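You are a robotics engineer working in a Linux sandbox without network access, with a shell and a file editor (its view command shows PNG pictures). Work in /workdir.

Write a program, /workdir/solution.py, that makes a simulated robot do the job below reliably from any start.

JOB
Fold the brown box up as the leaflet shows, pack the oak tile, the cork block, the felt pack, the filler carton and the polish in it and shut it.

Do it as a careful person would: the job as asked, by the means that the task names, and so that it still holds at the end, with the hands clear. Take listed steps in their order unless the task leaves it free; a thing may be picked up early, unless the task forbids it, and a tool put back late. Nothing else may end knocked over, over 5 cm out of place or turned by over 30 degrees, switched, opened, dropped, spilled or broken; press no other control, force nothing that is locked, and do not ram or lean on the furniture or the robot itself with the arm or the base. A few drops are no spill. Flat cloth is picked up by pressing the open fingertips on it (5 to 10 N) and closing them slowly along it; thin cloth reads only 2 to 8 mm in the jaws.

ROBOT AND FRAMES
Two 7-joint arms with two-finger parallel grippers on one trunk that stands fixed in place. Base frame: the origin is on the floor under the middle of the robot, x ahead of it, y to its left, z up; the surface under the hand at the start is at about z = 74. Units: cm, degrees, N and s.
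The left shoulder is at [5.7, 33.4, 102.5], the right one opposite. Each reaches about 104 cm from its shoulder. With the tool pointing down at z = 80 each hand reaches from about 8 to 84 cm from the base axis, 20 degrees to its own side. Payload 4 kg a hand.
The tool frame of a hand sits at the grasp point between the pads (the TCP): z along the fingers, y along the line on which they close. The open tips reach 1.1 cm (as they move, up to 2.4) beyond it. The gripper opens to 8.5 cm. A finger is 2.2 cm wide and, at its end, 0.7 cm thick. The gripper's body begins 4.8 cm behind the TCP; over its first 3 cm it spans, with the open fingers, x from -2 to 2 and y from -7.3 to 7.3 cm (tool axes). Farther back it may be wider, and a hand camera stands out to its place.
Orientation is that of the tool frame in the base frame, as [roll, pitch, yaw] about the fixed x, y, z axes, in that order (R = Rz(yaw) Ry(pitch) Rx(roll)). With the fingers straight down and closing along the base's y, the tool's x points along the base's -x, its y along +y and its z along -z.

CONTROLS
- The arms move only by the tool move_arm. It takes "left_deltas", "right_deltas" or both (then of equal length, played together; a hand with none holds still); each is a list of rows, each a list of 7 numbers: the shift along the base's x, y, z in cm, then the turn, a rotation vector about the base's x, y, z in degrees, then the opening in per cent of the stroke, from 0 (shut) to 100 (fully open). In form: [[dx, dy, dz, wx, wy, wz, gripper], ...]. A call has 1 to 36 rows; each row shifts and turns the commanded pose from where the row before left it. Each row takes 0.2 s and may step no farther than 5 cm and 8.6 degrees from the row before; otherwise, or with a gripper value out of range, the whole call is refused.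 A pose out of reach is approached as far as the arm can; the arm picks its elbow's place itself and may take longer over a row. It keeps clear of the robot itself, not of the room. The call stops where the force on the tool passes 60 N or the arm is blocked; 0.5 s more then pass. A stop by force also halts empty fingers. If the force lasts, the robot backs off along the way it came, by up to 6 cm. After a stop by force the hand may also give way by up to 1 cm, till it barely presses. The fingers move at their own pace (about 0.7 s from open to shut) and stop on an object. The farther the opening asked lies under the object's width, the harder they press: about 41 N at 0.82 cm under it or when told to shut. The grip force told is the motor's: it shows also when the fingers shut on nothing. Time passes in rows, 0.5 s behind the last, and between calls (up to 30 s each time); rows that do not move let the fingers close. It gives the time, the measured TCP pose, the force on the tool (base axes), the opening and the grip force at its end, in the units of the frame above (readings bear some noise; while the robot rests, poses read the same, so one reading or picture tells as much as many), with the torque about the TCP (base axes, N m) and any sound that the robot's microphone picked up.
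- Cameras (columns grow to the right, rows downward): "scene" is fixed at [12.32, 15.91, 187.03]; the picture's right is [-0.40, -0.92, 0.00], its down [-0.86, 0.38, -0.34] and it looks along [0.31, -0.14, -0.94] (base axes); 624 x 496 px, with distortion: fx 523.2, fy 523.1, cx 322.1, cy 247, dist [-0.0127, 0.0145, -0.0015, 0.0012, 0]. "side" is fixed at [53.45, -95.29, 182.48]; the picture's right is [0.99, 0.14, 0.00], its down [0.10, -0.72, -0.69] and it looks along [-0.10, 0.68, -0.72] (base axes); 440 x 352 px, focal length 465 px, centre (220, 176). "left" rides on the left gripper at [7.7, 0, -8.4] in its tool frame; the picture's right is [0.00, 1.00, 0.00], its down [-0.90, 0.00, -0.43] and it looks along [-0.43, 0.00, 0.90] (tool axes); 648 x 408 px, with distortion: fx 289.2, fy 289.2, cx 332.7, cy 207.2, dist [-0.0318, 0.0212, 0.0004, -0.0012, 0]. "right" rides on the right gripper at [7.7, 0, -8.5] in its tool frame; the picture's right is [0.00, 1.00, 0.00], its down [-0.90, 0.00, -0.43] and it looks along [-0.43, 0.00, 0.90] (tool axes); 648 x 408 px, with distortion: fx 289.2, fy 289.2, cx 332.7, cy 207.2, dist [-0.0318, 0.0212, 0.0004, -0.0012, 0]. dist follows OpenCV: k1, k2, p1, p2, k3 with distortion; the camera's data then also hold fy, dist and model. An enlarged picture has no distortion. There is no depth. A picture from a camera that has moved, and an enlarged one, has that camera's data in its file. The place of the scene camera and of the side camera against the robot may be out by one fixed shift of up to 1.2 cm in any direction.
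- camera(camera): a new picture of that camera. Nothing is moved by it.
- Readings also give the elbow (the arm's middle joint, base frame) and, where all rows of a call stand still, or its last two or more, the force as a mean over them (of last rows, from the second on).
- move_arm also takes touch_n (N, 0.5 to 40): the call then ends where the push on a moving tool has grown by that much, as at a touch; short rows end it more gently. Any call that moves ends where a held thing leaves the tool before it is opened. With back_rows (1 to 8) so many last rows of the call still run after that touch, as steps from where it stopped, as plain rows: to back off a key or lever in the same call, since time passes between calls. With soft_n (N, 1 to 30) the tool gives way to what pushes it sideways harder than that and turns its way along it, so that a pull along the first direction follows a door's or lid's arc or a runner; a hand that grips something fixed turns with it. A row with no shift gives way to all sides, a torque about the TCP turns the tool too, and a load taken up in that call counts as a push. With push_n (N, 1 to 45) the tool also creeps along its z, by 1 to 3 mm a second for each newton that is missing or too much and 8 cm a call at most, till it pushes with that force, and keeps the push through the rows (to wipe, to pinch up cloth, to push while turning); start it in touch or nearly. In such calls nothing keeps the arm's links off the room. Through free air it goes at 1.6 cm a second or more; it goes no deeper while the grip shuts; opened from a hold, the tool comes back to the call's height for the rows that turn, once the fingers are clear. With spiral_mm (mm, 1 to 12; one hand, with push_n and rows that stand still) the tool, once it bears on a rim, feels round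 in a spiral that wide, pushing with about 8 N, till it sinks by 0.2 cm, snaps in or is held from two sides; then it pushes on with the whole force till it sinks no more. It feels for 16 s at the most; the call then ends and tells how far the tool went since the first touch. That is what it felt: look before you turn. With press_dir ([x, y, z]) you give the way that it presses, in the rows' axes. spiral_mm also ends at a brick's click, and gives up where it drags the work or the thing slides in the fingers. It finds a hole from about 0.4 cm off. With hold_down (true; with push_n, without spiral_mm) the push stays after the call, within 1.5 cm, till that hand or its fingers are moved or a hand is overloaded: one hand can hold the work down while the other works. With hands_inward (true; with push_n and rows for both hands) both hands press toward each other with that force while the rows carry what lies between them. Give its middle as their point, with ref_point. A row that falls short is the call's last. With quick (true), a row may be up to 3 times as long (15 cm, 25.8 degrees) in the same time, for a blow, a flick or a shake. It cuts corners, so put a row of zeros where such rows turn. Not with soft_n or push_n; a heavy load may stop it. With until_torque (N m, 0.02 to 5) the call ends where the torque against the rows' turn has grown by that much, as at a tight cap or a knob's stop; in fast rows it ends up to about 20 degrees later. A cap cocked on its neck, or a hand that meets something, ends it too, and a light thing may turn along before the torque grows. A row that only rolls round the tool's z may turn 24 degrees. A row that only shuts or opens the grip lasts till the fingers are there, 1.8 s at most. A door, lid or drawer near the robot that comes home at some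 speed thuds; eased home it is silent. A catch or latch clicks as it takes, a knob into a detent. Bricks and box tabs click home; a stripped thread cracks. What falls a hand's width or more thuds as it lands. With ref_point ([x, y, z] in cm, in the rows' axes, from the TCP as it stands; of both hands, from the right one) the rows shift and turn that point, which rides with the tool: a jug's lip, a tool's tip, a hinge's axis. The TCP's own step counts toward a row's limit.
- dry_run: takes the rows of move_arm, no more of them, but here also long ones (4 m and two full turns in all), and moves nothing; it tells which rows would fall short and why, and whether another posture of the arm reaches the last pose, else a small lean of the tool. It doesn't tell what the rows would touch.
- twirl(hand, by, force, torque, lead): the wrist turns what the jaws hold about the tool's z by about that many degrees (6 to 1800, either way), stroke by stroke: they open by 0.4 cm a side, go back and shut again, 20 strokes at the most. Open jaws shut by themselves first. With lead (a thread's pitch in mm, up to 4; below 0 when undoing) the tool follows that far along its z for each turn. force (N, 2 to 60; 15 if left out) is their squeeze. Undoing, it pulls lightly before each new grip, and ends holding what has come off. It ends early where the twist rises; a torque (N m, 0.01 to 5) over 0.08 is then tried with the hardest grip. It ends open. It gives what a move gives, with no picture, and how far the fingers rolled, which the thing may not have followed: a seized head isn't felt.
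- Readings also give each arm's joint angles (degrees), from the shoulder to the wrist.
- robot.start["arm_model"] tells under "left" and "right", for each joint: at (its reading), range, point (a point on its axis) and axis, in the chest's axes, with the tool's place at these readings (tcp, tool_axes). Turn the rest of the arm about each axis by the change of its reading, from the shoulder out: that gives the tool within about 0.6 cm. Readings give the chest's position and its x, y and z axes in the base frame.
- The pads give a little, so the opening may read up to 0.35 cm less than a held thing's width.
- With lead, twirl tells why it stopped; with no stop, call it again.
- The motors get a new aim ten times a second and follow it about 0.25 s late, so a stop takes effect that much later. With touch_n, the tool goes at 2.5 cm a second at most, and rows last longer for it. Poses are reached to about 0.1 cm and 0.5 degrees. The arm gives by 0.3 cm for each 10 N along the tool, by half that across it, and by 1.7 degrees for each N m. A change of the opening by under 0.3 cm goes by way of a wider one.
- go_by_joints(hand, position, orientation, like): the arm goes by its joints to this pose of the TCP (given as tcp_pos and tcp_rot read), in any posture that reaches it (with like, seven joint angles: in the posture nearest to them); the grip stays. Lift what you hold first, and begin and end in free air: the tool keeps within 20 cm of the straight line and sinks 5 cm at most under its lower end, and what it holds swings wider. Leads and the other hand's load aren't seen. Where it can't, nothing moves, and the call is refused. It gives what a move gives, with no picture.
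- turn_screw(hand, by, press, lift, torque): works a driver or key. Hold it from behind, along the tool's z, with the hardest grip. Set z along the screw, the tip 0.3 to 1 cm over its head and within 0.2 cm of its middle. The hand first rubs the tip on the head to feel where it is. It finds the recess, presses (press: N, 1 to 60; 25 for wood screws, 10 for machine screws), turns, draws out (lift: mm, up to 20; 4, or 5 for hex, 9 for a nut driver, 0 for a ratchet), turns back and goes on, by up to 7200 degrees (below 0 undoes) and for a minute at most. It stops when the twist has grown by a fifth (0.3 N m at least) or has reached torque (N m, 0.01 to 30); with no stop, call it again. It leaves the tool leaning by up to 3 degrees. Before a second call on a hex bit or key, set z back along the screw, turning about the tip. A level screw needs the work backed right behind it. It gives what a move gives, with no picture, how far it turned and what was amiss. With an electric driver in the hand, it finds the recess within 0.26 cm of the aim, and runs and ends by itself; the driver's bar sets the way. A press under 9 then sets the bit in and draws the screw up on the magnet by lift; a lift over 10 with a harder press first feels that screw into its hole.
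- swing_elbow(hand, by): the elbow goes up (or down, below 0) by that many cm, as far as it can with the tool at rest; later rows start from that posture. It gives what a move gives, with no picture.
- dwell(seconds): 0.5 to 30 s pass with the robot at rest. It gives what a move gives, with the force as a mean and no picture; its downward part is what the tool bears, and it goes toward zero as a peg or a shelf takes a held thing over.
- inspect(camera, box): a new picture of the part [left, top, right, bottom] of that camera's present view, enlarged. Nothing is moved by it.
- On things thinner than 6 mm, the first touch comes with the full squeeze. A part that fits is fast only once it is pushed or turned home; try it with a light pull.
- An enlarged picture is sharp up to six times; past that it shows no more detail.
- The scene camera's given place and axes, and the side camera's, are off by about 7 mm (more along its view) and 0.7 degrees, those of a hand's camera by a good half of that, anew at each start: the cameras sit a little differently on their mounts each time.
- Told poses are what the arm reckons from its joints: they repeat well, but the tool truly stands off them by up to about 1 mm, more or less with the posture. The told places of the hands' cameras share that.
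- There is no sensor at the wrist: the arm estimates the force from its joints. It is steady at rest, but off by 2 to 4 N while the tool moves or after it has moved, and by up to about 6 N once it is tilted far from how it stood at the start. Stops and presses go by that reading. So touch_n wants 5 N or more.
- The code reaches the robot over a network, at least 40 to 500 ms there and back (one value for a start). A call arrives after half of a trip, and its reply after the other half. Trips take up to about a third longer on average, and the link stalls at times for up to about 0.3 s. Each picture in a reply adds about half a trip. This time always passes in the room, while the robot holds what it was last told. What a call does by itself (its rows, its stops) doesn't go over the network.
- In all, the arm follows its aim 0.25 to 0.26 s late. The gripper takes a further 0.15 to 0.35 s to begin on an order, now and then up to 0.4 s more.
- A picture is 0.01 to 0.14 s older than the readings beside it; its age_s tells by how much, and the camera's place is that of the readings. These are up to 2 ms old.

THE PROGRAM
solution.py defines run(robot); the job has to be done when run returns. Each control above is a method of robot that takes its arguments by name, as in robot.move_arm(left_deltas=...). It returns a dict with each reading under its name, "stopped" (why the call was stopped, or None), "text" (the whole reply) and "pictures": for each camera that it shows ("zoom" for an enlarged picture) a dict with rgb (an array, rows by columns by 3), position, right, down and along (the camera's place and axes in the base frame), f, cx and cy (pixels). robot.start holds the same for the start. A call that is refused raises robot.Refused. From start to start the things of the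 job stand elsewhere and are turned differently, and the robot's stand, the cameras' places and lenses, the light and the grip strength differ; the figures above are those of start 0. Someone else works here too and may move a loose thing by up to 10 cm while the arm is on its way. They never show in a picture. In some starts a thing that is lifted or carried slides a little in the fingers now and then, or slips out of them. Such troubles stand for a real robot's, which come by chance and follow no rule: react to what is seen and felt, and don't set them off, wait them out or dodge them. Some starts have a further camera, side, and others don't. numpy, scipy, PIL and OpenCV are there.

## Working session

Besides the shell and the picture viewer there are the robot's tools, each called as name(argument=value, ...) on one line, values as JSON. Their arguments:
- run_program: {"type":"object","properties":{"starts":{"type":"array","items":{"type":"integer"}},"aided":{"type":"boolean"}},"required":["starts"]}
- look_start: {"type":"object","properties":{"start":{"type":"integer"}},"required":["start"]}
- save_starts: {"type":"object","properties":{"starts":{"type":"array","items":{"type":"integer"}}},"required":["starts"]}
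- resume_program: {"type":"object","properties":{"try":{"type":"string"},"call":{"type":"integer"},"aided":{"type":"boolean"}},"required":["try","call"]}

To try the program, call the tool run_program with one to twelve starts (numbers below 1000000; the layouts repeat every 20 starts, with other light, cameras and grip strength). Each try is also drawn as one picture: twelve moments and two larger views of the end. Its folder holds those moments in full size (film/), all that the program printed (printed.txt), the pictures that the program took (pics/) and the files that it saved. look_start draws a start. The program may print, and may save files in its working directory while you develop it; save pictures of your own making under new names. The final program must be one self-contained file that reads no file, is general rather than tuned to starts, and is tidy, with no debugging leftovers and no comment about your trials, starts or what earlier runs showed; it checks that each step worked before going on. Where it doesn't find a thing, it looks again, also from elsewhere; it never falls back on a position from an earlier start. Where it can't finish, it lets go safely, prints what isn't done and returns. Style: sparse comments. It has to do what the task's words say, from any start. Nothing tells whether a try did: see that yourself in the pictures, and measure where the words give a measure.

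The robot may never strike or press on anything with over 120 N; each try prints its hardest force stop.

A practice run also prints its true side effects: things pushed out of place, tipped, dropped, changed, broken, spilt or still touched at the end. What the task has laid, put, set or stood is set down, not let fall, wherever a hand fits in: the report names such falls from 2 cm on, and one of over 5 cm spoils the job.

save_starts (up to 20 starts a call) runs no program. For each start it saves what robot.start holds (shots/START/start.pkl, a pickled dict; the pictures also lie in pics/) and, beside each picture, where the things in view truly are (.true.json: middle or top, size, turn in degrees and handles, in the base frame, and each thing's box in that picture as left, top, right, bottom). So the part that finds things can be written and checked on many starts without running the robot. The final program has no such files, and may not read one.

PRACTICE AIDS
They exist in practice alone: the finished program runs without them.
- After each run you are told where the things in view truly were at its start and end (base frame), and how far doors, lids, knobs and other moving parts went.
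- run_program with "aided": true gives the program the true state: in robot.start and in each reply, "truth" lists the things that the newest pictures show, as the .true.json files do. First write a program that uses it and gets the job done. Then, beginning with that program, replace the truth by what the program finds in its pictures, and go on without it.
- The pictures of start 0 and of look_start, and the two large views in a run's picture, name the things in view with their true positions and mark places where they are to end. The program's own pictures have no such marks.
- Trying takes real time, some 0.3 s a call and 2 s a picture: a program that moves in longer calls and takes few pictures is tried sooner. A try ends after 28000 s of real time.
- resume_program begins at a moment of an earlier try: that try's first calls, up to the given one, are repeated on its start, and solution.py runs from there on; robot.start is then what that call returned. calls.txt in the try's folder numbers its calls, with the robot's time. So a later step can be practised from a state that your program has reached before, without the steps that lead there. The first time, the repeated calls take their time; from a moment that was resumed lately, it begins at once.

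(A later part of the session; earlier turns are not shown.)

```bash
cd /workdir && ls && wc -l geo.py vis.py rig.py plan.py job.py dev.py && cat geo.py rig.py
```

```text
dev.py
fake.py
fall.sh
fitk.py
fks.py
geo.py
job.py
last.py
lifts.py
looks.pkl
looks.py
mk.py
mont.py
my
pics
plan.py
rep.py
rig.py
runs
saved.pkl
shots
solution.py
start0
util.py
vis.py
  178 geo.py
  196 vis.py
  217 rig.py
  237 plan.py
  423 job.py
  117 dev.py
 1368 total
from collections import namedtuple
from contextlib import suppress
from functools import cached_property, partial

import cv2
import numpy as np
from scipy.optimize import least_squares
from scipy.spatial import cKDTree
from scipy.spatial.transform import Rotation as Rot

HANDS = ('left', 'right')
OTHER = {'left': 'right', 'right': 'left'}
OUTWARD = {'left': 1.0, 'right': -1.0}
TABLE = 74.0

# The box's frame lies on the table under the middle of its floor: U leads away from the robot, V toward the lid.
U, V, UP = np.eye(3)
SIDES = {-1: 'near', 1: 'far'}
CARD = 0.3
SIDE_U, WING_U = 10.15, 9.7
EAR_V, WALL_V, LID_V, FLAP_V, INNER_EDGE = 10.32, 10.66, 15.55, 35.85, 20.9
WALL, LID, WING, FLAP = 4.9, 20.3, 4.1, 3.95


class Trouble(Exception):
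    pass


class Slip(Trouble):
    pass


def turn(vec):
    return Rot.from_rotvec(np.asarray(vec, float), degrees=True).as_matrix()


def rotvec(R):
    return Rot.from_matrix(R).as_rotvec(degrees=True)


def unit(v):
    return np.asarray(v, float) / (np.linalg.norm(v, axis=-1, keepdims=True) + 1e-12)


def dot(a, b):
    return (a * b).sum(-1)


def excess(value, limit):
    return np.maximum(0, value - limit)


def at_height(point, z):
    return np.append(point[:2], z)


def rotvec_between(a, b):
    axis = np.cross(a, b)
    size = np.linalg.norm(axis)
    return axis * np.degrees(np.arctan2(size, a @ b)) / max(size, 1e-12)


def cos(deg):
    return np.cos(np.radians(deg))


def sin(deg):
    return np.sin(np.radians(deg))


def heading(deg):
    return np.array([cos(deg), sin(deg), 0.0])


def bearing(v):
    return np.degrees(np.arctan2(v[1], v[0]))


def wrap(deg, period=360):
    return (deg + period / 2) % period - period / 2


def grid(*axes):
    return np.stack(np.meshgrid(*axes, indexing='ij'), -1).reshape(-1, len(axes)).astype(float)


def placed(points, pose):
    """Points of a thing in the base frame, at a pose (x, y, yaw) on the table or at an array of poses."""
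    x, y, yaw = np.moveaxis(np.asarray(pose, float), -1, 0)[..., None]
    u, v, z = np.asarray(points, float).T
    c, s = cos(yaw), sin(yaw)
    return np.stack([x + c * u - s * v, y + s * u + c * v, TABLE + z + 0 * x], -1)


def mirrored(*half):
    return list(half) + [(-u, v) for u, v in half[::-1]]


# Each panel: its parent, the way outward from its crease, the crease's place along that way, and its flat outline.
PANELS = {
    'floor': (None, V, 0.0, mirrored((SIDE_U, -WALL_V), (SIDE_U, WALL_V))),
    'front wall': ('floor', -V, WALL_V, mirrored((10.3, -WALL_V), (10.3, -15.54))),
    'wall top': ('front wall', -V, 15.54, mirrored((10.3, -15.54), (10.3, -16.24))),
    'inner wall': ('wall top', -V, 16.24, mirrored((9.9, -16.24), (9.57, -INNER_EDGE), (7.3, -INNER_EDGE), (7.1, -21.2),
                                                   (4.2, -21.2), (4.0, -INNER_EDGE))),
    'back wall': ('floor', V, WALL_V, mirrored((SIDE_U, WALL_V), (SIDE_U, LID_V))),
    'lid': ('back wall', V, LID_V, mirrored((WING_U, LID_V), (WING_U, FLAP_V))),
    'flap': ('lid', V, FLAP_V, mirrored((9.2, FLAP_V), (8.05, FLAP_V + FLAP))),
    **{f'{name} {part}': (parent, out, crease, [(side * u, v) for u, v in outline])
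       for side, name in SIDES.items() for part, parent, out, crease, outline in (
           ('side', 'floor', side * U, SIDE_U, [(SIDE_U, -EAR_V), (15.07, -EAR_V), (15.07, EAR_V), (SIDE_U, EAR_V)]),
           ('front ear', name + ' side', -V, EAR_V, [(10.55, -EAR_V), (14.9, -EAR_V), (14.9, -14.25), (13.9, -16.3), (10.55, -16.3)]),
           ('back ear', name + ' side', V, EAR_V, [(10.55, EAR_V), (14.9, EAR_V), (14.9, 13.9), (13.9, 15.9), (10.55, 15.9)]),
           ('wing', 'lid', side * U, WING_U, [(WING_U, 16.2), (10.7, 16.3), (12.0, 17.5), (13.0, 19.0), (13.8, 20.6),
                                              (13.8, 33.45), (WING_U, 35.1)]))},
}
LOCKED = {'front wall': 90, 'wall top': 95, 'inner wall': 85,
          **{f'{name} {part}': 90 for name in SIDES.values() for part in ('side', 'front ear')}}


def rim(outline, spacing=0.8):
    """Points along an outline, and the way outward at each."""
    corners = np.array([(u, v, 0.0) for u, v in outline])
    ahead = np.roll(corners, -1, 0)
    sense = np.sign(np.cross(corners, ahead)[:, 2].sum())
    points, normals = [], []
    for a, b in zip(corners, ahead):
        count = round(np.linalg.norm(b - a) / spacing)
        points += [a + (b - a) * (k + 0.5) / count for k in range(count)]
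        normals += [sense * np.cross(unit(b - a), UP)] * count
    return np.array(points), np.array(normals)


def field(outline, spacing=2.5):
    """Points along an outline and spread over what it encloses."""
    low, high = np.min(outline, 0), np.max(outline, 0)
    inner = grid(*[np.arange(a + 1.5, b - 1, spacing) for a, b in zip(low, high)], [0])
    return np.vstack([rim(outline, 1.2)[0], inner])


CORNERS = {name: np.array([(u, v, 0.0) for u, v in panel[3]]) for name, panel in PANELS.items()}
RIMS = {name: rim(panel[3]) for name, panel in PANELS.items()}
FIELDS = {name: field(panel[3]) for name, panel in PANELS.items()}


def frames(bends):
    """The turn and the shift that take each panel's middle plane from the flat blank to its folded place."""
    found = {None: (np.eye(3), CARD / 2 * UP)}
    for name, (parent, out, crease, _) in PANELS.items():
        R, t = found[parent]
        bent = R @ turn(bends[name] * np.cross(out, UP))
        found[name] = bent, t + crease * (R - bent) @ out
    del found[None]
    return found


def folded(parts, bends):
    return [parts[name] @ R.T + t for name, (R, t) in frames(bends).items()]


# The things to pack, in their order: length, width and height, and a place in the box (u, v, heading of the length).
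SIZES = {'oak tile': (7.5, 4.4, 1.8), 'cork block': (6.3, 4.1, 1.9), 'felt pack': (5.4, 5.4, 1.8),
         'filler carton': (8.0, 3.0, 1.7), 'polish': (5.3, 5.3, 1.9)}
SLOTS = {'oak tile': (-4.4, 4.1, 0), 'cork block': (0.0, -3.4, 90), 'felt pack': (-5.55, -3.2, 0),
         'filler carton': (4.2, 4.5, 0), 'polish': (5.55, -3.2, 0)}
ROUND = 'polish'
LEAFLET = grid(np.linspace(0, 1, 14) ** 1.5, np.linspace(-1, 1, 44)) @ [[15.7, 0, 25.5], [0, 21.5, 0]]


def top_rim(name, size, outset=0.0):
    """Points round a thing's top face, that far outside its edge."""
    if name == ROUND:
        ring = np.array([heading(a) for a in range(0, 360, 15)])
    else:
        ring = np.array([turn(a * UP) @ [1, s, 0] for a in (0, 90, 180, 270) for s in np.linspace(-0.85, 0.85, 6)])
    return ring * (np.array(size) / 2 + outset) + size[2] * UP




TIP, TIP_TO_WRIST, STROKE = 2.4, 33.4, 8.5
UPPER_ARM, FOREARM, REACH = 42.1, 31.4, 71.0
JOINT_STIFFNESS, TOOL_STIFFNESS, MOST_GIVE = 1e5, 30.0, 3.3
EASY_JOINTS = np.array([[-150, 12, -150, 0, -150, 22, -152], [150, 115, 150, 137, 150, 108, 152]])
SWIVELS = {32: 0, 52: 4, 12: 4, -12: 10}
CRUISE = 9.0
PAD = grid([-1.1, 1.1], [-0.72, 0.72], [0])
# Spheres round the shut hand: place from the finger tips in tool axes, radius, and the share of the opening that moves it.
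HAND_SHAPE = np.array([[x, side * y, z, r, side / 2] for side in (-1, 1) for x, y, z, r in (
    (0.55, 0.35, -0.5, 0.6), (-0.55, 0.35, -0.5, 0.6), (0.45, 0.7, -1.6, 0.8), (-0.45, 0.7, -1.6, 0.8),
    (0, 0.8, -3.3, 1.4), (0, 1.5, -5.6, 2))] + [
    [0, 4, -9, 2.5, 0], [0, -4, -9, 2.5, 0], [0, 0, -11, 4, 0], [7.7, 0, -11.5, 2.6, 0], [0, 0, -16, 4.4, 0],
    [5.5, 2.8, -18.5, 2.8, 0], [5.5, -2.8, -18.5, 2.8, 0], [0, 0, -22, 4.6, 0], [0, 0, -28, 4.8, 0], [0, 0, -33.4, 5.8, 0]])

Goal = namedtuple('Goal', 'tip attitude opening swivel')


def attitude(cam, lean=(0.0, 0.0)):
    """Fingers down, the camera toward the heading cam, the wrist leaning by the level vector lean (degrees)."""
    x = heading(cam)
    return turn([-lean[1], lean[0], 0]) @ np.column_stack([x, [x[1], -x[0], 0], -UP])


def leading_point(A, way):
    """The lowest point of the pads' edge that leads when they go that way."""
    corners = PAD @ A.T
    a, b = corners[np.argsort(corners @ way)[2:]]
    share = np.clip(0.5 + (a[2] - b[2]) / 0.3, 0, 1)
    return a + share * (b - a)


def sole(A):
    return (PAD @ A.T)[:, 2].min()


def shortening(opening):
    """How far the finger tips draw back from their shut place at that opening."""
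    return 5.69 - np.sqrt(5.715 ** 2 - (opening / 2 - 0.55) ** 2)


def gap(a, b):
    """The least room between two sets of spheres."""
    apart = np.linalg.norm(a[..., :, None, :3] - b[..., None, :, :3], axis=-1)
    return (apart - a[..., :, None, 3] - b[..., None, :, 3]).min()


class Arm:
    """An arm's geometry. Its swivel is the elbow's angle round the line from shoulder to wrist: 0 is up, outward is positive."""

    def __init__(self, hand, start):
        self.shoulder = np.array(start['arm_model'][hand]['point'][0]) * [1, 1, 0] + start['chest position']
        self.mirror = np.array([1, OUTWARD[hand], 1])

    def elbow_axes(self, wrist):
        line = unit(wrist - self.shoulder)
        out = unit(np.cross(UP, line))
        return line, np.cross(line, out), self.mirror[1] * out

    def swivel(self, elbow, wrist):
        return bearing([axis @ (elbow - self.shoulder) for axis in self.elbow_axes(wrist)[1:]])

    def compliance(self, elbow, wrist, tip):
        """How far the finger tips give, in cm per newton."""
        upper = unit(elbow - self.shoulder)
        axes = [UP, unit(np.cross(UP, upper)), upper, unit(np.cross(upper, wrist - elbow))]
        J = np.cross(axes, [tip - self.shoulder] * 3 + [tip - elbow])
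        return J.T @ J / JOINT_STIFFNESS + np.eye(3) / TOOL_STIFFNESS

    def posture(self, tip, R, opening, swivel):
        """The joint angles, their strain (0 is easy) and the spheres round the arm, at a pose or at an array of poses."""
        opening, swivel = np.asarray(opening, float)[..., None], np.asarray(swivel, float)[..., None]
        wrist = tip - TIP_TO_WRIST * R[..., 2]
        stretch = np.linalg.norm(wrist - self.shoulder, axis=-1)
        line, up, out = self.elbow_axes(wrist)
        along = np.minimum((stretch ** 2 + UPPER_ARM ** 2 - FOREARM ** 2) / (2 * stretch), UPPER_ARM - 0.01)[..., None]
        elbow = self.shoulder + along * line + np.sqrt(UPPER_ARM ** 2 - along ** 2) * (cos(swivel) * up + sin(swivel) * out)
        joints, (x, y, z) = [], np.eye(3)
        for link in unit([elbow - self.shoulder, wrist - elbow, R[..., 2]]) * self.mirror:
            joints += [np.arctan2(dot(link, y), dot(link, x)), np.arccos(dot(link, z))]
            y, z = unit(np.cross(z, link)), link
            x = np.cross(y, z)
        back = -R[..., 0] * self.mirror
        joints = np.degrees(np.stack([-joints[0], *joints[1:], np.arctan2(dot(back, y), dot(back, x))], -1))
        strain = 30 * excess(stretch, REACH) + excess(stretch, REACH - 5) + 4 * np.abs(joints - np.clip(joints, *EASY_JOINTS)).sum(-1)
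        moves = HAND_SHAPE[:, 4]
        local = HAND_SHAPE[:, :3] + (opening * moves)[..., None] * V - (shortening(opening) * (moves != 0))[..., None] * UP
        links = np.stack([elbow + s * (end - elbow) for end in (wrist, self.shoulder) for s in (0.0, 0.25, 0.5, 0.75)], -2)
        centres = np.concatenate([tip[..., None, :] + local @ np.swapaxes(R, -1, -2), links], -2)
        radii = np.broadcast_to(np.append(HAND_SHAPE[:, 3], [5.8] * 8), centres.shape[:-1])
        return joints, strain, np.concatenate([centres, radii[..., None]], -1)


class Rig:
    """Both hands, moved by the point of their shut finger tips in the frame of the box."""

    def __init__(self, robot):
        self.robot = robot
        self.last = robot.start
        self.arm = {hand: Arm(hand, robot.start) for hand in HANDS}
        self.aim = {hand: self.measured(hand) for hand in HANDS}
        self.opening = dict.fromkeys(HANDS, STROKE)
        self.pose = np.array([52.0, -5.0, 0.0])
        self.clicks = 0

    @property
    def axes(self):
        return turn(self.pose[2] * UP)

    def to_base(self, p):
        return at_height(self.pose, TABLE) + np.asarray(p, float) @ self.axes.T

    def to_box(self, p):
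        return (p - at_height(self.pose, TABLE)) @ self.axes

    def reading(self, hand, name):
        return np.array(self.last[f'{hand}_{name}'], float)

    def measured(self, hand):
        return self.reading(hand, 'tcp_pos'), Rot.from_euler('xyz', self.reading(hand, 'tcp_rot'), degrees=True).as_matrix()

    def limb(self, hand):
        """The elbow, the wrist and the finger tips in the base frame."""
        p, R = self.measured(hand)
        return self.reading(hand, 'elbow'), p + (TIP - TIP_TO_WRIST) * R[:, 2], p + TIP * R[:, 2]

    def tip(self, hand):
        return self.to_box(self.limb(hand)[2])

    def aimed(self, hand):
        p, R = self.aim[hand]
        return self.to_box(p + TIP * R[:, 2])

    def att(self, hand):
        return self.axes.T @ self.aim[hand][1]

    def swivel(self, hand):
        return self.arm[hand].swivel(*self.limb(hand)[:2])

    def force(self, hand):
        return self.reading(hand, 'wrist_force') @ self.axes

    def give(self, hand):
        return self.axes.T @ self.arm[hand].compliance(*self.limb(hand)) @ self.axes

    def grips(self, hand):
        return self.reading(hand, 'gripper_force') > 6 and self.reading(hand, 'width') > 0.12

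    def posture(self, hand, tip, A, opening, swivel):
        return self.arm[hand].posture(self.to_base(tip), self.axes @ A, opening, swivel)

    def call(self, control, **arguments):
        try:
            reply = getattr(self.robot, control)(**arguments)
        except self.robot.Refused as refusal:
            raise Trouble(f'{control} was refused: {refusal}') from refusal
        self.clicks += str(reply.get('heard')).count('click')
        if 'left_tcp_pos' in reply:
            self.last = reply
        return reply

    def move(self, ways, step=3.0, rest=0, **options):
        """Runs each hand through its waypoints (tip, attitude, opening), of which the last two may be left out."""
        rows = {hand: [] for hand in ways}
        now = {hand: (*self.aim[hand], self.opening[hand]) for hand in ways}
        for i in range(max(map(len, ways.values())) + rest):
            legs, count = {}, 1
            for hand, way in ways.items():
                point = way[min(i, len(way) - 1)]
                tip, A, opening = ((point if isinstance(point, tuple) else (point,)) + (None, None))[:3]
                p0, R0, opening0 = now[hand]
                R = R0 if A is None else self.axes @ A
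                now[hand] = self.to_base(tip) - TIP * R[:, 2], R, opening0 if opening is None else float(np.clip(opening, 0, STROKE))
                shift, spin = now[hand][0] - p0, rotvec(R @ R0.T)
                count = max(count, int(np.ceil(max(np.linalg.norm(shift) / step, np.linalg.norm(spin) / 8.4))))
                legs[hand] = np.append(shift, spin)
            for hand in ways:
                rows[hand] += [(legs[hand] / count).round(6).tolist() + [100 * now[hand][2] / STROKE]] * count
        for k in range(0, max(map(len, rows.values())), 36):
            part = {hand: rows[hand][k:k + 36] for hand in ways}
            reply = self.call('move_arm', **{hand + '_deltas': part[hand] for hand in ways}, **options)
            self.opening.update({hand: part[hand][-1][6] * STROKE / 100 for hand in ways})
            if reply['stopped'] or any('out of reach' in key for key in reply):
                self.aim.update({hand: self.measured(hand) for hand in (HANDS if reply['stopped'] else ways)})
                if reply['stopped'] and 'touch_n' in options:
                    return
                reason = reply['stopped'] or 'a place is out of reach'
                raise (Slip if 'left the tool' in reason else Trouble)(reason)
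        self.aim.update({hand: now[hand][:2] for hand in ways})

    def wait_until(self, moment):
        if moment - self.last['time_s'] > 0.5:
            self.call('dwell', seconds=moment - self.last['time_s'])

    def go_by_joints(self, hand, tip, A, swivel):
        R = self.axes @ A
        p = self.to_base(tip) - TIP * R[:, 2]
        self.call('go_by_joints', hand=hand, position=p.tolist(), like=self.posture(hand, tip, A, 0, swivel)[0].tolist(),
                  orientation=Rot.from_matrix(R).as_euler('xyz', degrees=True).tolist())
        self.aim[hand] = p, R

    def set_elbow(self, hand, swivel):
        """Swings the elbow round in stages, so that the tool hardly leaves its place."""
        now = self.swivel(hand)
        if abs(swivel - now) > 12:
            for stage in np.linspace(now, swivel, int(abs(swivel - now) / 32) + 2)[1:]:
                self.go_by_joints(hand, self.aimed(hand), self.att(hand), stage)

    def unwind(self, hand):
        """Takes the arm to a high posture with all its joints far from their limits."""
        self.go_by_joints(hand, self.to_box(self.arm[hand].shoulder + [40, 0, 2]), self.axes.T @ attitude(-90 * OUTWARD[hand]), 0)

    def rise(self, hands=HANDS, height=CRUISE):
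        ways = {hand: [self.tip(hand), at_height(self.tip(hand), height)] for hand in hands if self.aimed(hand)[2] < height - 0.5}
        if ways:
            self.move(ways, step=4.0)
```

```bash
cd /workdir && cat job.py
```

```text
def posed(points, A, opening=0):
    return [(np.array(point, float), A, opening) for point in points]


def holds(hand, u, v):
    """Ways for a shut hand to press the card on the table."""
    leans = grid([-24, -16, -8, 0, 8], OUTWARD[hand] * np.array([0, 8, 16, 24, 30]))
    return [Option(0.015 * lean @ lean, posed([(u, v, CRUISE), (u, v, CARD)], attitude(cam, lean)))
            for cam in (0, 90, 180, 270) for lean in leans]


def on_lid(u, *links, face=CARD / 2):
    """A place on the outer face of the back wall or of the lid; each link is a bend and a length."""
    point, total = np.array([u, WALL_V, CARD / 2]), 0.0
    for bend, length in links:
        total += bend
        ray = cos(total) * V + sin(total) * UP
        point = point + length * ray
    return point + face * np.cross(ray, U)


class Job(Bench):
    def press_point(self, holder, push):
        spot, A, _ = holder.poses[1]
        give = self.give(holder.hand) @ push
        return spot - sole(A) * UP + give / max(1, np.linalg.norm(give) / MOST_GIVE), A

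    def hold_down(self, holder, push, first=None, second=None):
        """Puts the holding hand down in two moves, which the other hand may share."""
        spot, A = self.press_point(holder, np.zeros(3))
        self.move({holder.hand: [(spot + 0.8 * UP, A)], **(first or {})})
        self.move({holder.hand: [self.press_point(holder, -2 * UP), self.press_point(holder, push)], **(second or {})}, step=0.8)

    def slide(self, holder, shift):
        """Draws what is under the holding hand along the table."""
        self.hold_down(holder, -10 * UP)
        self.move({holder.hand: [self.aimed(holder.hand) + shift]}, step=0.8)
        self.rise()
        self.look()

    def make_room(self, plan, out):
        """Takes the hands to an edge of the card, sliding the card away from whatever lies too close to that edge."""
        work, holder = self.take_places(plan)
        if work.room < 0.1:
            self.slide(holder, -2.5 * out)
            work, holder = self.take_places(plan)
        return work, holder

    def press_on(self, hand, goal, way, most):
        """Makes up for the arm's give until the tips are level with the goal along that way."""
        for _ in range(4):
            short = (goal - self.tip(hand)) @ way
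            if short < 0.07 or -self.force(hand) @ way > most:
                break
            self.move({hand: [self.aimed(hand) + min(1.2 * short, 0.6) * way]})

    def check_bends(self, expected, slack):
        self.rise()
        self.look(expected)
        for name, bend in expected.items():
            if self.bends[name] < bend - slack:
                raise Trouble(f'the {name} is bent by only {self.bends[name]:.0f} degrees')

    def lift_edge(self, work, holder, hinge, out, width, angle, push, heave):
        """Presses the finger tips against a flat panel's edge and takes it up by friction."""
        hand, A = work.hand, work.poses[0][1]
        lead = at_height(leading_point(A, -out), sole(A))
        edge = hinge + width * out - lead
        self.hold_down(holder, 0.45 * push * out - 40 * UP, {hand: [(edge + 0.7 * out + 0.8 * UP, A)]}, {hand: [edge + 0.7 * out - 0.15 * UP]})
        C = self.give(hand)
        self.move({hand: [edge - 0.1 * out - 0.15 * UP - C @ (share * push * out + 3 * UP) for share in (0.4, 1)]}, step=0.7, rest=1)
        arc = []
        for a in np.degrees(np.append([-0.15, 0.1, 0.3], np.arange(0.6, np.radians(angle) * width + 0.25, 0.5)) / width):
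            ray, normal = cos(a) * out + sin(a) * UP, cos(a) * UP - sin(a) * out
            arc.append(hinge + (width - 0.1) * ray - lead + C @ (heave * np.clip(a / 6, 0, 1) * normal - push * ray))
        self.move({hand: arc}, rest=1)

    def fold_panel(self, name, width, places, hold_spot, angle, seconds):
        """Lifts a flat panel at one of the places along it, and bends it so far that it stays up when it has sprung back."""
        _, out, crease, _ = PANELS[name]
        along = np.abs(np.cross(UP, out))
        options = []
        for place, flip, inward, aside in grid(places, [0, 180], range(0, 21, 4), range(-21, 22, 7)):
            hinge = crease * out + place * along
            points = [hinge + reach * out + z * UP for reach, z in ((width + 1.8, 7), (width + 1.8, 0), (1, 3.5), (-2, 1))]
            options.append(Option(0.3 * abs(place - np.mean(places)) + 0.6 * inward + 0.03 * inward ** 2 + 0.02 * aside ** 2,
                                  posed(points, attitude(bearing(out) + flip, aside * along - inward * out)), hinge))
        work, holder = self.make_room(lambda: self.plan(
            dict.fromkeys(HANDS, options), lambda hand, hinge: holds(hand, *hold_spot(hinge @ along + 2 * OUTWARD[hand]))), out)
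        hand, hinge, A = work.hand, work.detail, work.poses[0][1]
        if self.bends[name] < 20:
            self.lift_edge(work, holder, hinge, out, width, 48, 15, 5)
        else:
            self.hold_down(holder, 7 * out - 40 * UP)
        C = self.give(hand)
        shank = -unit((A[:, 2] @ out) * out + A[2, 2] * UP)

        def carrying(bend, push=0.0, heave=0.0):
            """The tips' place while the panel lies on the side of the fingers."""
            ray, normal = cos(bend) * out + sin(bend) * UP, cos(bend) * UP - sin(bend) * out
            edge = hinge + CARD / 2 * (UP - normal) + width * ray
            return edge - 1.1 * (shank if shank @ normal > 0 else ray) - leading_point(A, -out) + C @ (heave * normal - push * ray)
        low = at_height(carrying(16) + 0.5 * out, 0.2 - sole(A))
        way = [(self.tip(hand), A), carrying(45) + 0.9 * out + UP, low + 1.5 * UP + 0.3 * out, low]
        way += [carrying(a, np.interp(a, [45, 90], [6, 0]), np.interp(a, [20, 35, 130], [1, 5, 7])) for a in np.linspace(21, angle, 10)]
        self.move({hand: way}, step=1.8)
        until = self.last['time_s'] + seconds
        self.press_on(hand, carrying(angle), cos(angle) * UP - sin(angle) * out, 32)
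        self.wait_until(until)
        self.move({hand: [carrying(a) for a in np.linspace(angle, 0.5 * angle, 5)[1:]] + [carrying(0.5 * angle) + out]})

    def fold_side(self, side):
        name = SIDES[side] + ' side'
        self.fold_panel(name, WALL, (-7, -3.5, 0, 3.5, 7), lambda v: (-5 * side, np.clip(v, -8, 8)), 154, 7)
        self.check_bends({name: 90}, 15)

    def fold_wing(self, side):
        name = SIDES[side] + ' wing'
        self.fold_panel(name, WING, (22.5, 27, 31.5), lambda v: (-4.5 * side, np.clip(v, 19, 31)), 156, 7)
        self.check_bends({name: 94}, 14)

    def fold_flap(self):
        self.fold_panel('flap', FLAP, (-6, -3, 0, 3, 6), lambda u: (0.5 * u, 18), 100, 0)
        self.check_bends({'flap': 51}, 20)

    def fold_ear(self, side, end):
        """Sweeps an ear round its crease, into the box."""
        def sweep(A):
            start = np.array([side * (15.8 + 4 * max(0, side * A[0, 2])), end * 12.4, 2.3])
            way = [at_height(start, 6), start]
            for a in np.linspace(-8, 162, 11):
                ray, normal = cos(a) * end * V - sin(a) * side * U, -sin(a) * end * V - cos(a) * side * U
                # The rising finger keeps the ear's lower edge off the card beneath.
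                hinge = np.array([side * (SIDE_U + CARD), end * EAR_V, np.interp(a, [5, 70, 100, 160], [1.8, 3.3, 3.3, 2.7])])
                stout = max((PAD @ A.T @ normal).max(), 1.4 * abs(A[:, 1] @ normal)) + abs(A[:, 2] @ normal)
                way.append(hinge + 4.3 * ray - (stout + CARD / 2) * normal + A[:, 2])
            return posed(way + [way[-1] + 3.2 * ray], A)
        hand = 'left' if end > 0 else 'right'
        options = [Option(0.01 * (inward ** 2 + aside ** 2) + 2 * excess(inward, 0.5 * aside), sweep(attitude(cam, [-side * inward, end * aside])))
                   for cam, inward, aside in grid(range(0, 360, 90), range(0, 29, 4), [8, 16, 24, 32])]
        work, holder = self.take_places(lambda: self.plan({hand: options}, lambda hand, _: holds(hand, 0, -6 * end)))
        self.hold_down(holder, -28 * UP, {hand: work.poses[:2]})
        self.move({hand: work.poses[2:-1]}, rest=14)
        self.move({hand: work.poses[-1:]})
        self.check_bends({f'{SIDES[side]} {"back" if end > 0 else "front"} ear': 90}, 28)

    def raise_front(self):
        """Raises the front wall and bends the inner wall over the ears."""
        options = [Option(0.6 * abs(u) + 0.02 * aside ** 2,
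                          posed([(u, -23, CRUISE), (u, -22.9, 0), (u, -12, 9), (u, -8, 5)], attitude(cam, [aside, 0])), u)
                   for u, cam, aside in grid([0, -2.5, 2.5, -5.65, 5.65, -8.6, 8.6], [90, 270], [-15, -8, 0, 8])]
        work, holder = self.make_room(lambda: self.plan({'right': options}, lambda hand, u: holds(hand, 0.55 * u, 6)), -V)
        hand, u, A = work.hand, work.detail, work.poses[0][1]
        hinge, width = np.array([u + leading_point(A, V)[0], -WALL_V, 0]), INNER_EDGE - WALL_V + CARD * (4 < abs(u) < 7.3)
        if self.bends['front wall'] < 15:
            self.lift_edge(work, holder, hinge, -V, width, 33, 11, 2.5)
            self.wait_until(self.last['time_s'] + 2.5)
        else:
            self.hold_down(holder, -5 * V - 40 * UP)

        def pushing(wall, curl, reach=4.2):
            top = hinge + CARD / 2 * UP + WALL * (sin(wall) * UP - cos(wall) * V)
            ray = sin(wall + curl) * UP - cos(wall + curl) * V
            touch = top + (5.3 * ray - 1.2 * UP if wall + curl < 90 else reach * ray) - CARD / 2 * np.cross(ray, U)
            return touch - leading_point(A, V if wall + curl <= 180 else -V)
        low = np.array([u, -WALL_V - width - 1.7, 0.05 - sole(A)])
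        self.move({hand: [(self.tip(hand), A), self.tip(hand) - 1.5 * V + UP, low + 4 * UP, low + 0.5 * UP, low]})
        stages = (8, 22), (20, 36), (35, 40), (52, 42), (68, 46), (78, 58), (83, 75), (86, 93, 5.6), (88, 107, 3.6), (88, 125, 3.6)
        self.move({hand: [low + V] + [pushing(*stage) for stage in stages]}, step=0.9, rest=15)
        self.rise([hand], 12)
        self.check_bends({'front wall': 51, 'wall top': 60}, 26)

    def lock_front(self):
        """Comes down astride the front wall, pinches the inner wall against it and presses the tabs home."""
        def inner_pad(A, v, z, opening):
            return np.array([0, v - opening / 2, z - sole(A) - shortening(opening)]), A, opening
        options = [Option(0.02 * aside ** 2, [inner_pad(attitude(cam, [aside, 0]), v, z, 5.8) for v, z in ((-16, 12), (-7.2, 3))])
                   for cam, aside in grid([0, 180], [-15, -8, 0])]
        work, holder = self.take_places(lambda: self.plan({'right': options}, lambda hand, _: holds(hand, 0, 6)))
        hand, A = work.hand, work.poses[0][1]
        pad = partial(inner_pad, A)
        self.hold_down(holder, -5 * V - 40 * UP)
        self.move({hand: [pad(v, z, 5.8) for v, z in ((-16, 7.8), (-12.7, 7.8), (-9.9, 7.9), (-8.2, 6.8), (-7.2, 5.2), (-7.2, 3))]}, step=1.2)
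        self.move({hand: [pad(-7.4, 2, 4)] * 3 + [pad(-8.2, 1, 2.8)] * 3}, step=0.8)
        # When the roll snaps flat, the robot may take that for a held thing leaving its fingers.
        with suppress(Slip):
            for pull in (0.0, 0.5, 1.0, 1.5):
                self.move({hand: [pad(-10.3 - pull, 1.1 + 0.5 * pull, 0)]}, rest=3)
                if self.reading(hand, 'width') < 1.25:
                    break
        self.move({hand: [pad(-8.8, 1, 3)]}, rest=3)
        top = np.array([0, -10.2, WALL + CARD - sole(A)])
        self.move({hand: [pad(-8.8, 7, 3), (top + 1.5 * UP, A, 0)]}, rest=2)
        for push in (25, 35, 45):
            self.move({hand: [top, top - self.give(hand) @ (push * UP)]}, step=0.8, rest=8)
            if self.clicks >= 2:
                break
        self.bends.update(LOCKED)
        self.check_bends({'front wall': 90}, 10)
        if not self.clicks:
            raise Trouble('the tabs have not clicked')
        self.bends.update(LOCKED)
        self.fast.update(LOCKED)

    def raise_back(self):
        """Pinches the flap and draws the lid up taut, so that the back wall's crease takes the bend."""
        def pinching(u, A, angle, opening=0):
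            lid = min(0.35 * angle, 13.0)
            A = turn(0.19 * angle * U) @ A
            return on_lid(u, (angle - lid, WALL), (lid, LID), face=0) - 1.4 * A[:, 2], A, opening
        options = []
        for u, cam, aside in grid([0, -5], [0, 180], range(-30, 1, 6)):
            A = attitude(cam, [aside, 0])
            poses = [pinching(u, A, *stage) for stage in ((0, 7), (60, 0), (105, 0))]
            options.append(Option(0.01 * aside ** 2 + 0.1 * abs(u), posed([at_height(poses[0][0], 7)], A, 7) + poses, u))
        work, holder = self.take_places(lambda: self.plan({'left': options}, lambda hand, u: holds(hand, 0.5 * u, 0)))
        hand, pose = work.hand, partial(pinching, work.detail, work.poses[0][1])
        self.hold_down(holder, -32 * UP, {hand: [pose(0, 7)]})
        self.move({hand: [pose(0, opening) for opening in (5.1, 3.4, 1.7, 0)]}, rest=4)
        if not self.grips(hand):
            raise Trouble('the flap is not between the fingers')
        C = self.give(hand)
        way = [(p + C @ (4 * unit((p - WALL_V * V) * [0, 1, 1])), A) for p, A, _ in map(pose, np.linspace(0, 105, 11))]
        self.move({hand: way}, step=2.0, rest=25)
        self.move({hand: [pose(angle) for angle in (92, 80, 68)]})
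        p, A, _ = pose(66)
        self.move({hand: [(p, A, 6)] * 4 + [p - 5 * A[:, 2]]})
        self.bends.update({'flap': 34, 'lid': -2})
        self.check_bends({'back wall': 30}, 15)

    def grasps(self, hand, name, shift=0.0):
        """Ways to take a thing across its width and to set it into its place, leaning about the line between the pads."""
        pose, size, level = self.things[name]
        centre, yaw = at_height(self.to_box(pose), level) + shift, pose[2] - self.pose[2]
        *slot, slot_yaw = SLOTS[name]
        width, options = size[1], []
        for cam, lean, flip, room in grid(yaw + np.arange(0, 360, 30 if name == ROUND else 90 if size[0] == width else 180),
                                          range(-36, 37, 9), [0, 180], [2.2, 1.2]):
            A, B = (attitude(way, lean * heading(way)) for way in (cam, slot_yaw + flip))
            above = (0.3 - sole(A)) * UP
            take, put = (point + above + shortening(width) * T[:, 2] for point, T in ((centre, A), (np.append(slot, CARD), B)))
            poses = posed([take + 6 * UP, take], A, width + room) + posed([put + 7 * UP, put], B, width + 0.7)
            options.append(Option(0.03 * lean ** 2 + 12 * (2.2 - room) + excess(0, OUTWARD[hand] * centre[1]), poses, len(options)))
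        return options

    def free_up(self, name):
        """Slides a thing that cannot be taken where it lies to where it can."""
        pose, size, level = self.things[name]
        obstacles = self.obstacles(but=name)
        tree, top = cKDTree(obstacles), placed(top_rim(name, size) + level * UP, pose)

        def cost(shift):
            way = [top + s * self.axes @ shift for s in (0.5, 1)]
            ground = max(view.read(view.likeness['table'] + view.likeness['card'] + view.likeness[name], way[1] - size[2] * UP).mean()
                         for view in self.views)
            return (np.linalg.norm(shift) + 200 * excess(1, tree.query(way)[0].min()) + 300 * excess(0.8, ground)
                    + min(self.rank(hand, self.grasps(hand, name, shift), obstacles)[0].cost for hand in HANDS))
        shift = min((length * heading(way) for length, way in grid([3, 6, 11], range(0, 360, 45))), key=cost)
        spot = at_height(self.to_box(pose), level + size[2])
        options = [Option(0.01 * lean @ lean, posed([spot + 4 * UP, spot, spot + shift], attitude(cam, lean)))
                   for cam in range(0, 360, 90) for lean in grid(range(-36, 13, 12), range(-24, 25, 12))]
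        choices = self.plan(dict.fromkeys(HANDS, options), lambda hand, _: self.lookouts(hand), obstacles)
        self.go_to(choices)
        if not self.look():
            self.slide(choices[0], shift)

    def pick_up(self, name):
        def plan():
            grasps = {hand: self.grasps(hand, name) for hand in HANDS}
            return self.plan(grasps, lambda hand, _: self.lookouts(hand), self.obstacles(but=name))
        if name not in self.things:
            self.seek(name)
        work = plan()[0]
        if work.cost > 75 or work.room < 0.1:
            self.free_up(name)
        work, helper = self.take_places(plan)
        work = work._replace(poses=self.grasps(work.hand, name)[work.detail].poses)
        hand, (over, take, _, _), width = work.hand, work.poses, self.things.pop(name).size[1]
        if name not in self.in_sight:
            raise Trouble('it is no longer there')
        self.move({hand: [over, take[0] + 2.5 * UP]}, step=2.0)
        self.move({hand: [take]}, step=0.5, touch_n=10)
        if self.tip(hand)[2] > take[0][2] + 0.7:
            raise Trouble('the fingers have met something on their way down')
        self.move({hand: [(self.aimed(hand), None, width - 0.7)]}, rest=3)
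        if not self.grips(hand) or self.reading(hand, 'width') > width + 0.6:
            self.move({hand: [(self.aimed(hand), None, take[2])]}, rest=3)
            raise Trouble('it is not squarely between the fingers')
        return work, helper

    def slid(self, name, work):
        """How far the held thing lies off the middle of the pads, as seen over its place."""
        put, A, _ = work.poses[3]
        view = next(view for view in self.views if view.camera == work.hand)
        middle = at_height(SLOTS[name], CARD) + self.tip(work.hand) - put
        pose = at_height(self.to_base(middle), self.pose[2] + SLOTS[name][2])
        pose, score = locate_thing(view, name, SIZES[name], pose, 0, middle[2])
        along = unit(at_height(A[:, 0], 0))
        return (score > 0.5) * ((self.to_box(pose) - middle) @ along) * along

    def put_in(self, name, work, helper):
        hand, (_, _, above, (put, A, opening)) = work.hand, work.poses
        self.reach({hand: Goal(*above[:2], self.opening[hand], work.swivel), helper.hand: Goal(*helper.poses[0], helper.swivel)})
        self.look()
        put = put - self.slid(name, work)
        self.move({hand: [at_height(put, above[0][2]), (put + 3 * UP, A)]}, step=2.0)
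        if not self.grips(hand):
            raise Slip('it has slipped from the fingers')
        self.move({hand: [put - 0.3 * UP]}, step=0.4, touch_n=7)
        self.move({hand: [(self.tip(hand), None, opening)]}, rest=3)
        self.move({hand: [self.aimed(hand) - 3 * A[:, 2]]})
        self.rise([hand], 12)
        self.things[name] = Thing(at_height(self.to_base(put), self.pose[2] + SLOTS[name][2]), SIZES[name], CARD)

    def in_place(self, name):
        return name in self.things and np.abs(self.to_box(self.things[name].pose) - SLOTS[name])[:2].max() < 1.2

    def pack(self, name):
        self.put_in(name, *self.pick_up(name))
        self.look()
        if name not in self.in_sight:
            self.seek(name)
        if not self.in_place(name):
            raise Trouble('it is not in its place')

    def check_packing(self):
        for name in SIZES:
            if not self.in_place(name):
                self.pack(name)
        self.things.clear()

    def shut_lid(self):
        """Swings the lid over, pushes its flap in behind the front wall and presses the lid home."""
        low = np.clip(self.bends['back wall'] + 0.8 * self.bends['lid'] - 15, 8, 30)

        def sweep(u, A):
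            way = [on_lid(u, (wall, WALL), (0, LID)) + 2.8 * A[:, 2] for wall in np.linspace(low, 48, 4)]
            stages = (54, 6, 17.5), (72, 4, 16), (84, 6, 9), (92, 12, 7.5), (92, 25, 6.2), (92, 40, 5.2), (93, 55, 5.2)
            way += [on_lid(u, (wall, WALL), (lid, s)) for wall, lid, s in stages]
            return np.maximum(np.array([way[0] + 4 * V] + way) - leading_point(A, -V), [-np.inf, -np.inf, 1.5])

        def tucks(hand, u):
            return [Option(0.02 * aside ** 2, posed([(u / 2, -10.9, CRUISE), (u / 2, -10.9, WALL - 0.53)], attitude(270, [aside, -33]))
                           + posed([(u / 2, -17.5, 4.5)], attitude(270, [aside, 0]))) for aside in (0, -6, -12)]
        options = []
        for u, aside in grid([0, -3, -6], range(-24, 1, 6)):
            A = attitude(90, [aside, 35])
            options.append(Option(0.03 * aside ** 2 + abs(u), posed([*sweep(u, A), (u, -3, 6)], A), u))
        work, helper = self.take_places(lambda: self.plan({'left': options}, tucks))
        u, A, (before, B, _) = work.detail, work.poses[0][1], helper.poses[2]

        def pressing(lid, s, push):
            return on_lid(u, (92, WALL), (lid, s)) - leading_point(A, V) - self.give('left') @ (push * UP)
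        self.hold_down(helper, -20 * UP)
        self.move({'left': work.poses[:-1]}, step=2.0)
        p = self.tip('right')
        self.move({'right': [p, p + UP, before + 2.5 * UP, (before, B)]})
        self.move({'left': [pressing(lid, 3, 6) for lid in (62, 72)]}, step=0.5)
        C, D = self.give('left'), self.give('right')
        backstop, top = self.aimed('left'), np.array([before[0], -10.2, WALL + CARD - sole(B)])
        self.move({'right': [before + 1.5 * V]})
        idle = self.force('right')
        stages = (2, -3.3, -0.7), (4, -2.3, 0.6), (7, 0, 0.6)
        self.move({'left': [backstop - C @ (push * V) for push, _, _ in stages],
                   'right': [top + [0, v, z] + D @ (push * V) for push, v, z in stages]}, step=0.4, rest=2)
        if (idle - self.force('right')) @ V < 3:
            raise Trouble('the finger has missed the flap')
        self.move({'right': [top + D @ (4 * V - 22 * UP)]}, step=0.6)
        p = self.tip('left')
        self.move({'left': [p, p + 2 * UP, pressing(56, 14, 0)]})
        for lid in (68, 72, 76, 80, 82):
            self.move({'left': [pressing(lid, 14, 6)]}, step=0.8)
        p = self.tip('right')
        self.move({'right': [p, p + 0.5 * UP - 0.6 * V, p + UP - 3 * V]}, step=1.0)
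        self.move({'left': [pressing(87.5, 14.3, 4)]}, step=0.8, rest=30)
        self.bends.update({'back wall': 90, 'lid': 90, 'flap': 90})
        self.rise(height=16)
        self.go_to_lookouts(-90)
        self.check_bends({'lid': 90}, 5)

    def steps(self):
        return {'fold the near side up': partial(self.fold_side, -1),
                'fold the far side up': partial(self.fold_side, 1),
                'fold the far front ear in': partial(self.fold_ear, 1, -1),
                'fold the near front ear in': partial(self.fold_ear, -1, -1),
                'fold the far back ear in': partial(self.fold_ear, 1, 1),
                'fold the near back ear in': partial(self.fold_ear, -1, 1),
                'raise the front wall': self.raise_front,
                'lock the front wall': self.lock_front,
                'fold the near wing up': partial(self.fold_wing, -1),
                'fold the far wing up': partial(self.fold_wing, 1),
                'fold the flap up': self.fold_flap,
                'raise the back wall': self.raise_back,
                **{'pack the ' + name: partial(self.pack, name) for name in SIZES},
                'check the packing': self.check_packing,
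                'shut the lid': self.shut_lid}

    def attempt(self, title, step):
        self.failed = []
        for tries in range(4):
            try:
                if tries:
                    self.look()
                step()
                return True
            except Trouble as trouble:
                print(f'Could not {title}: {trouble}')
                self.failed += self.chosen
                self.let_go()
        return False


def run(robot):
    job = Job(robot)
    steps = {'find the box': job.survey, **job.steps()}
    for title, step in list(steps.items()):
        if not job.attempt(title, step):
            print('Not done: ' + ', '.join(steps))
            return
        del steps[title]
    print('The box is folded, packed and shut.')
```

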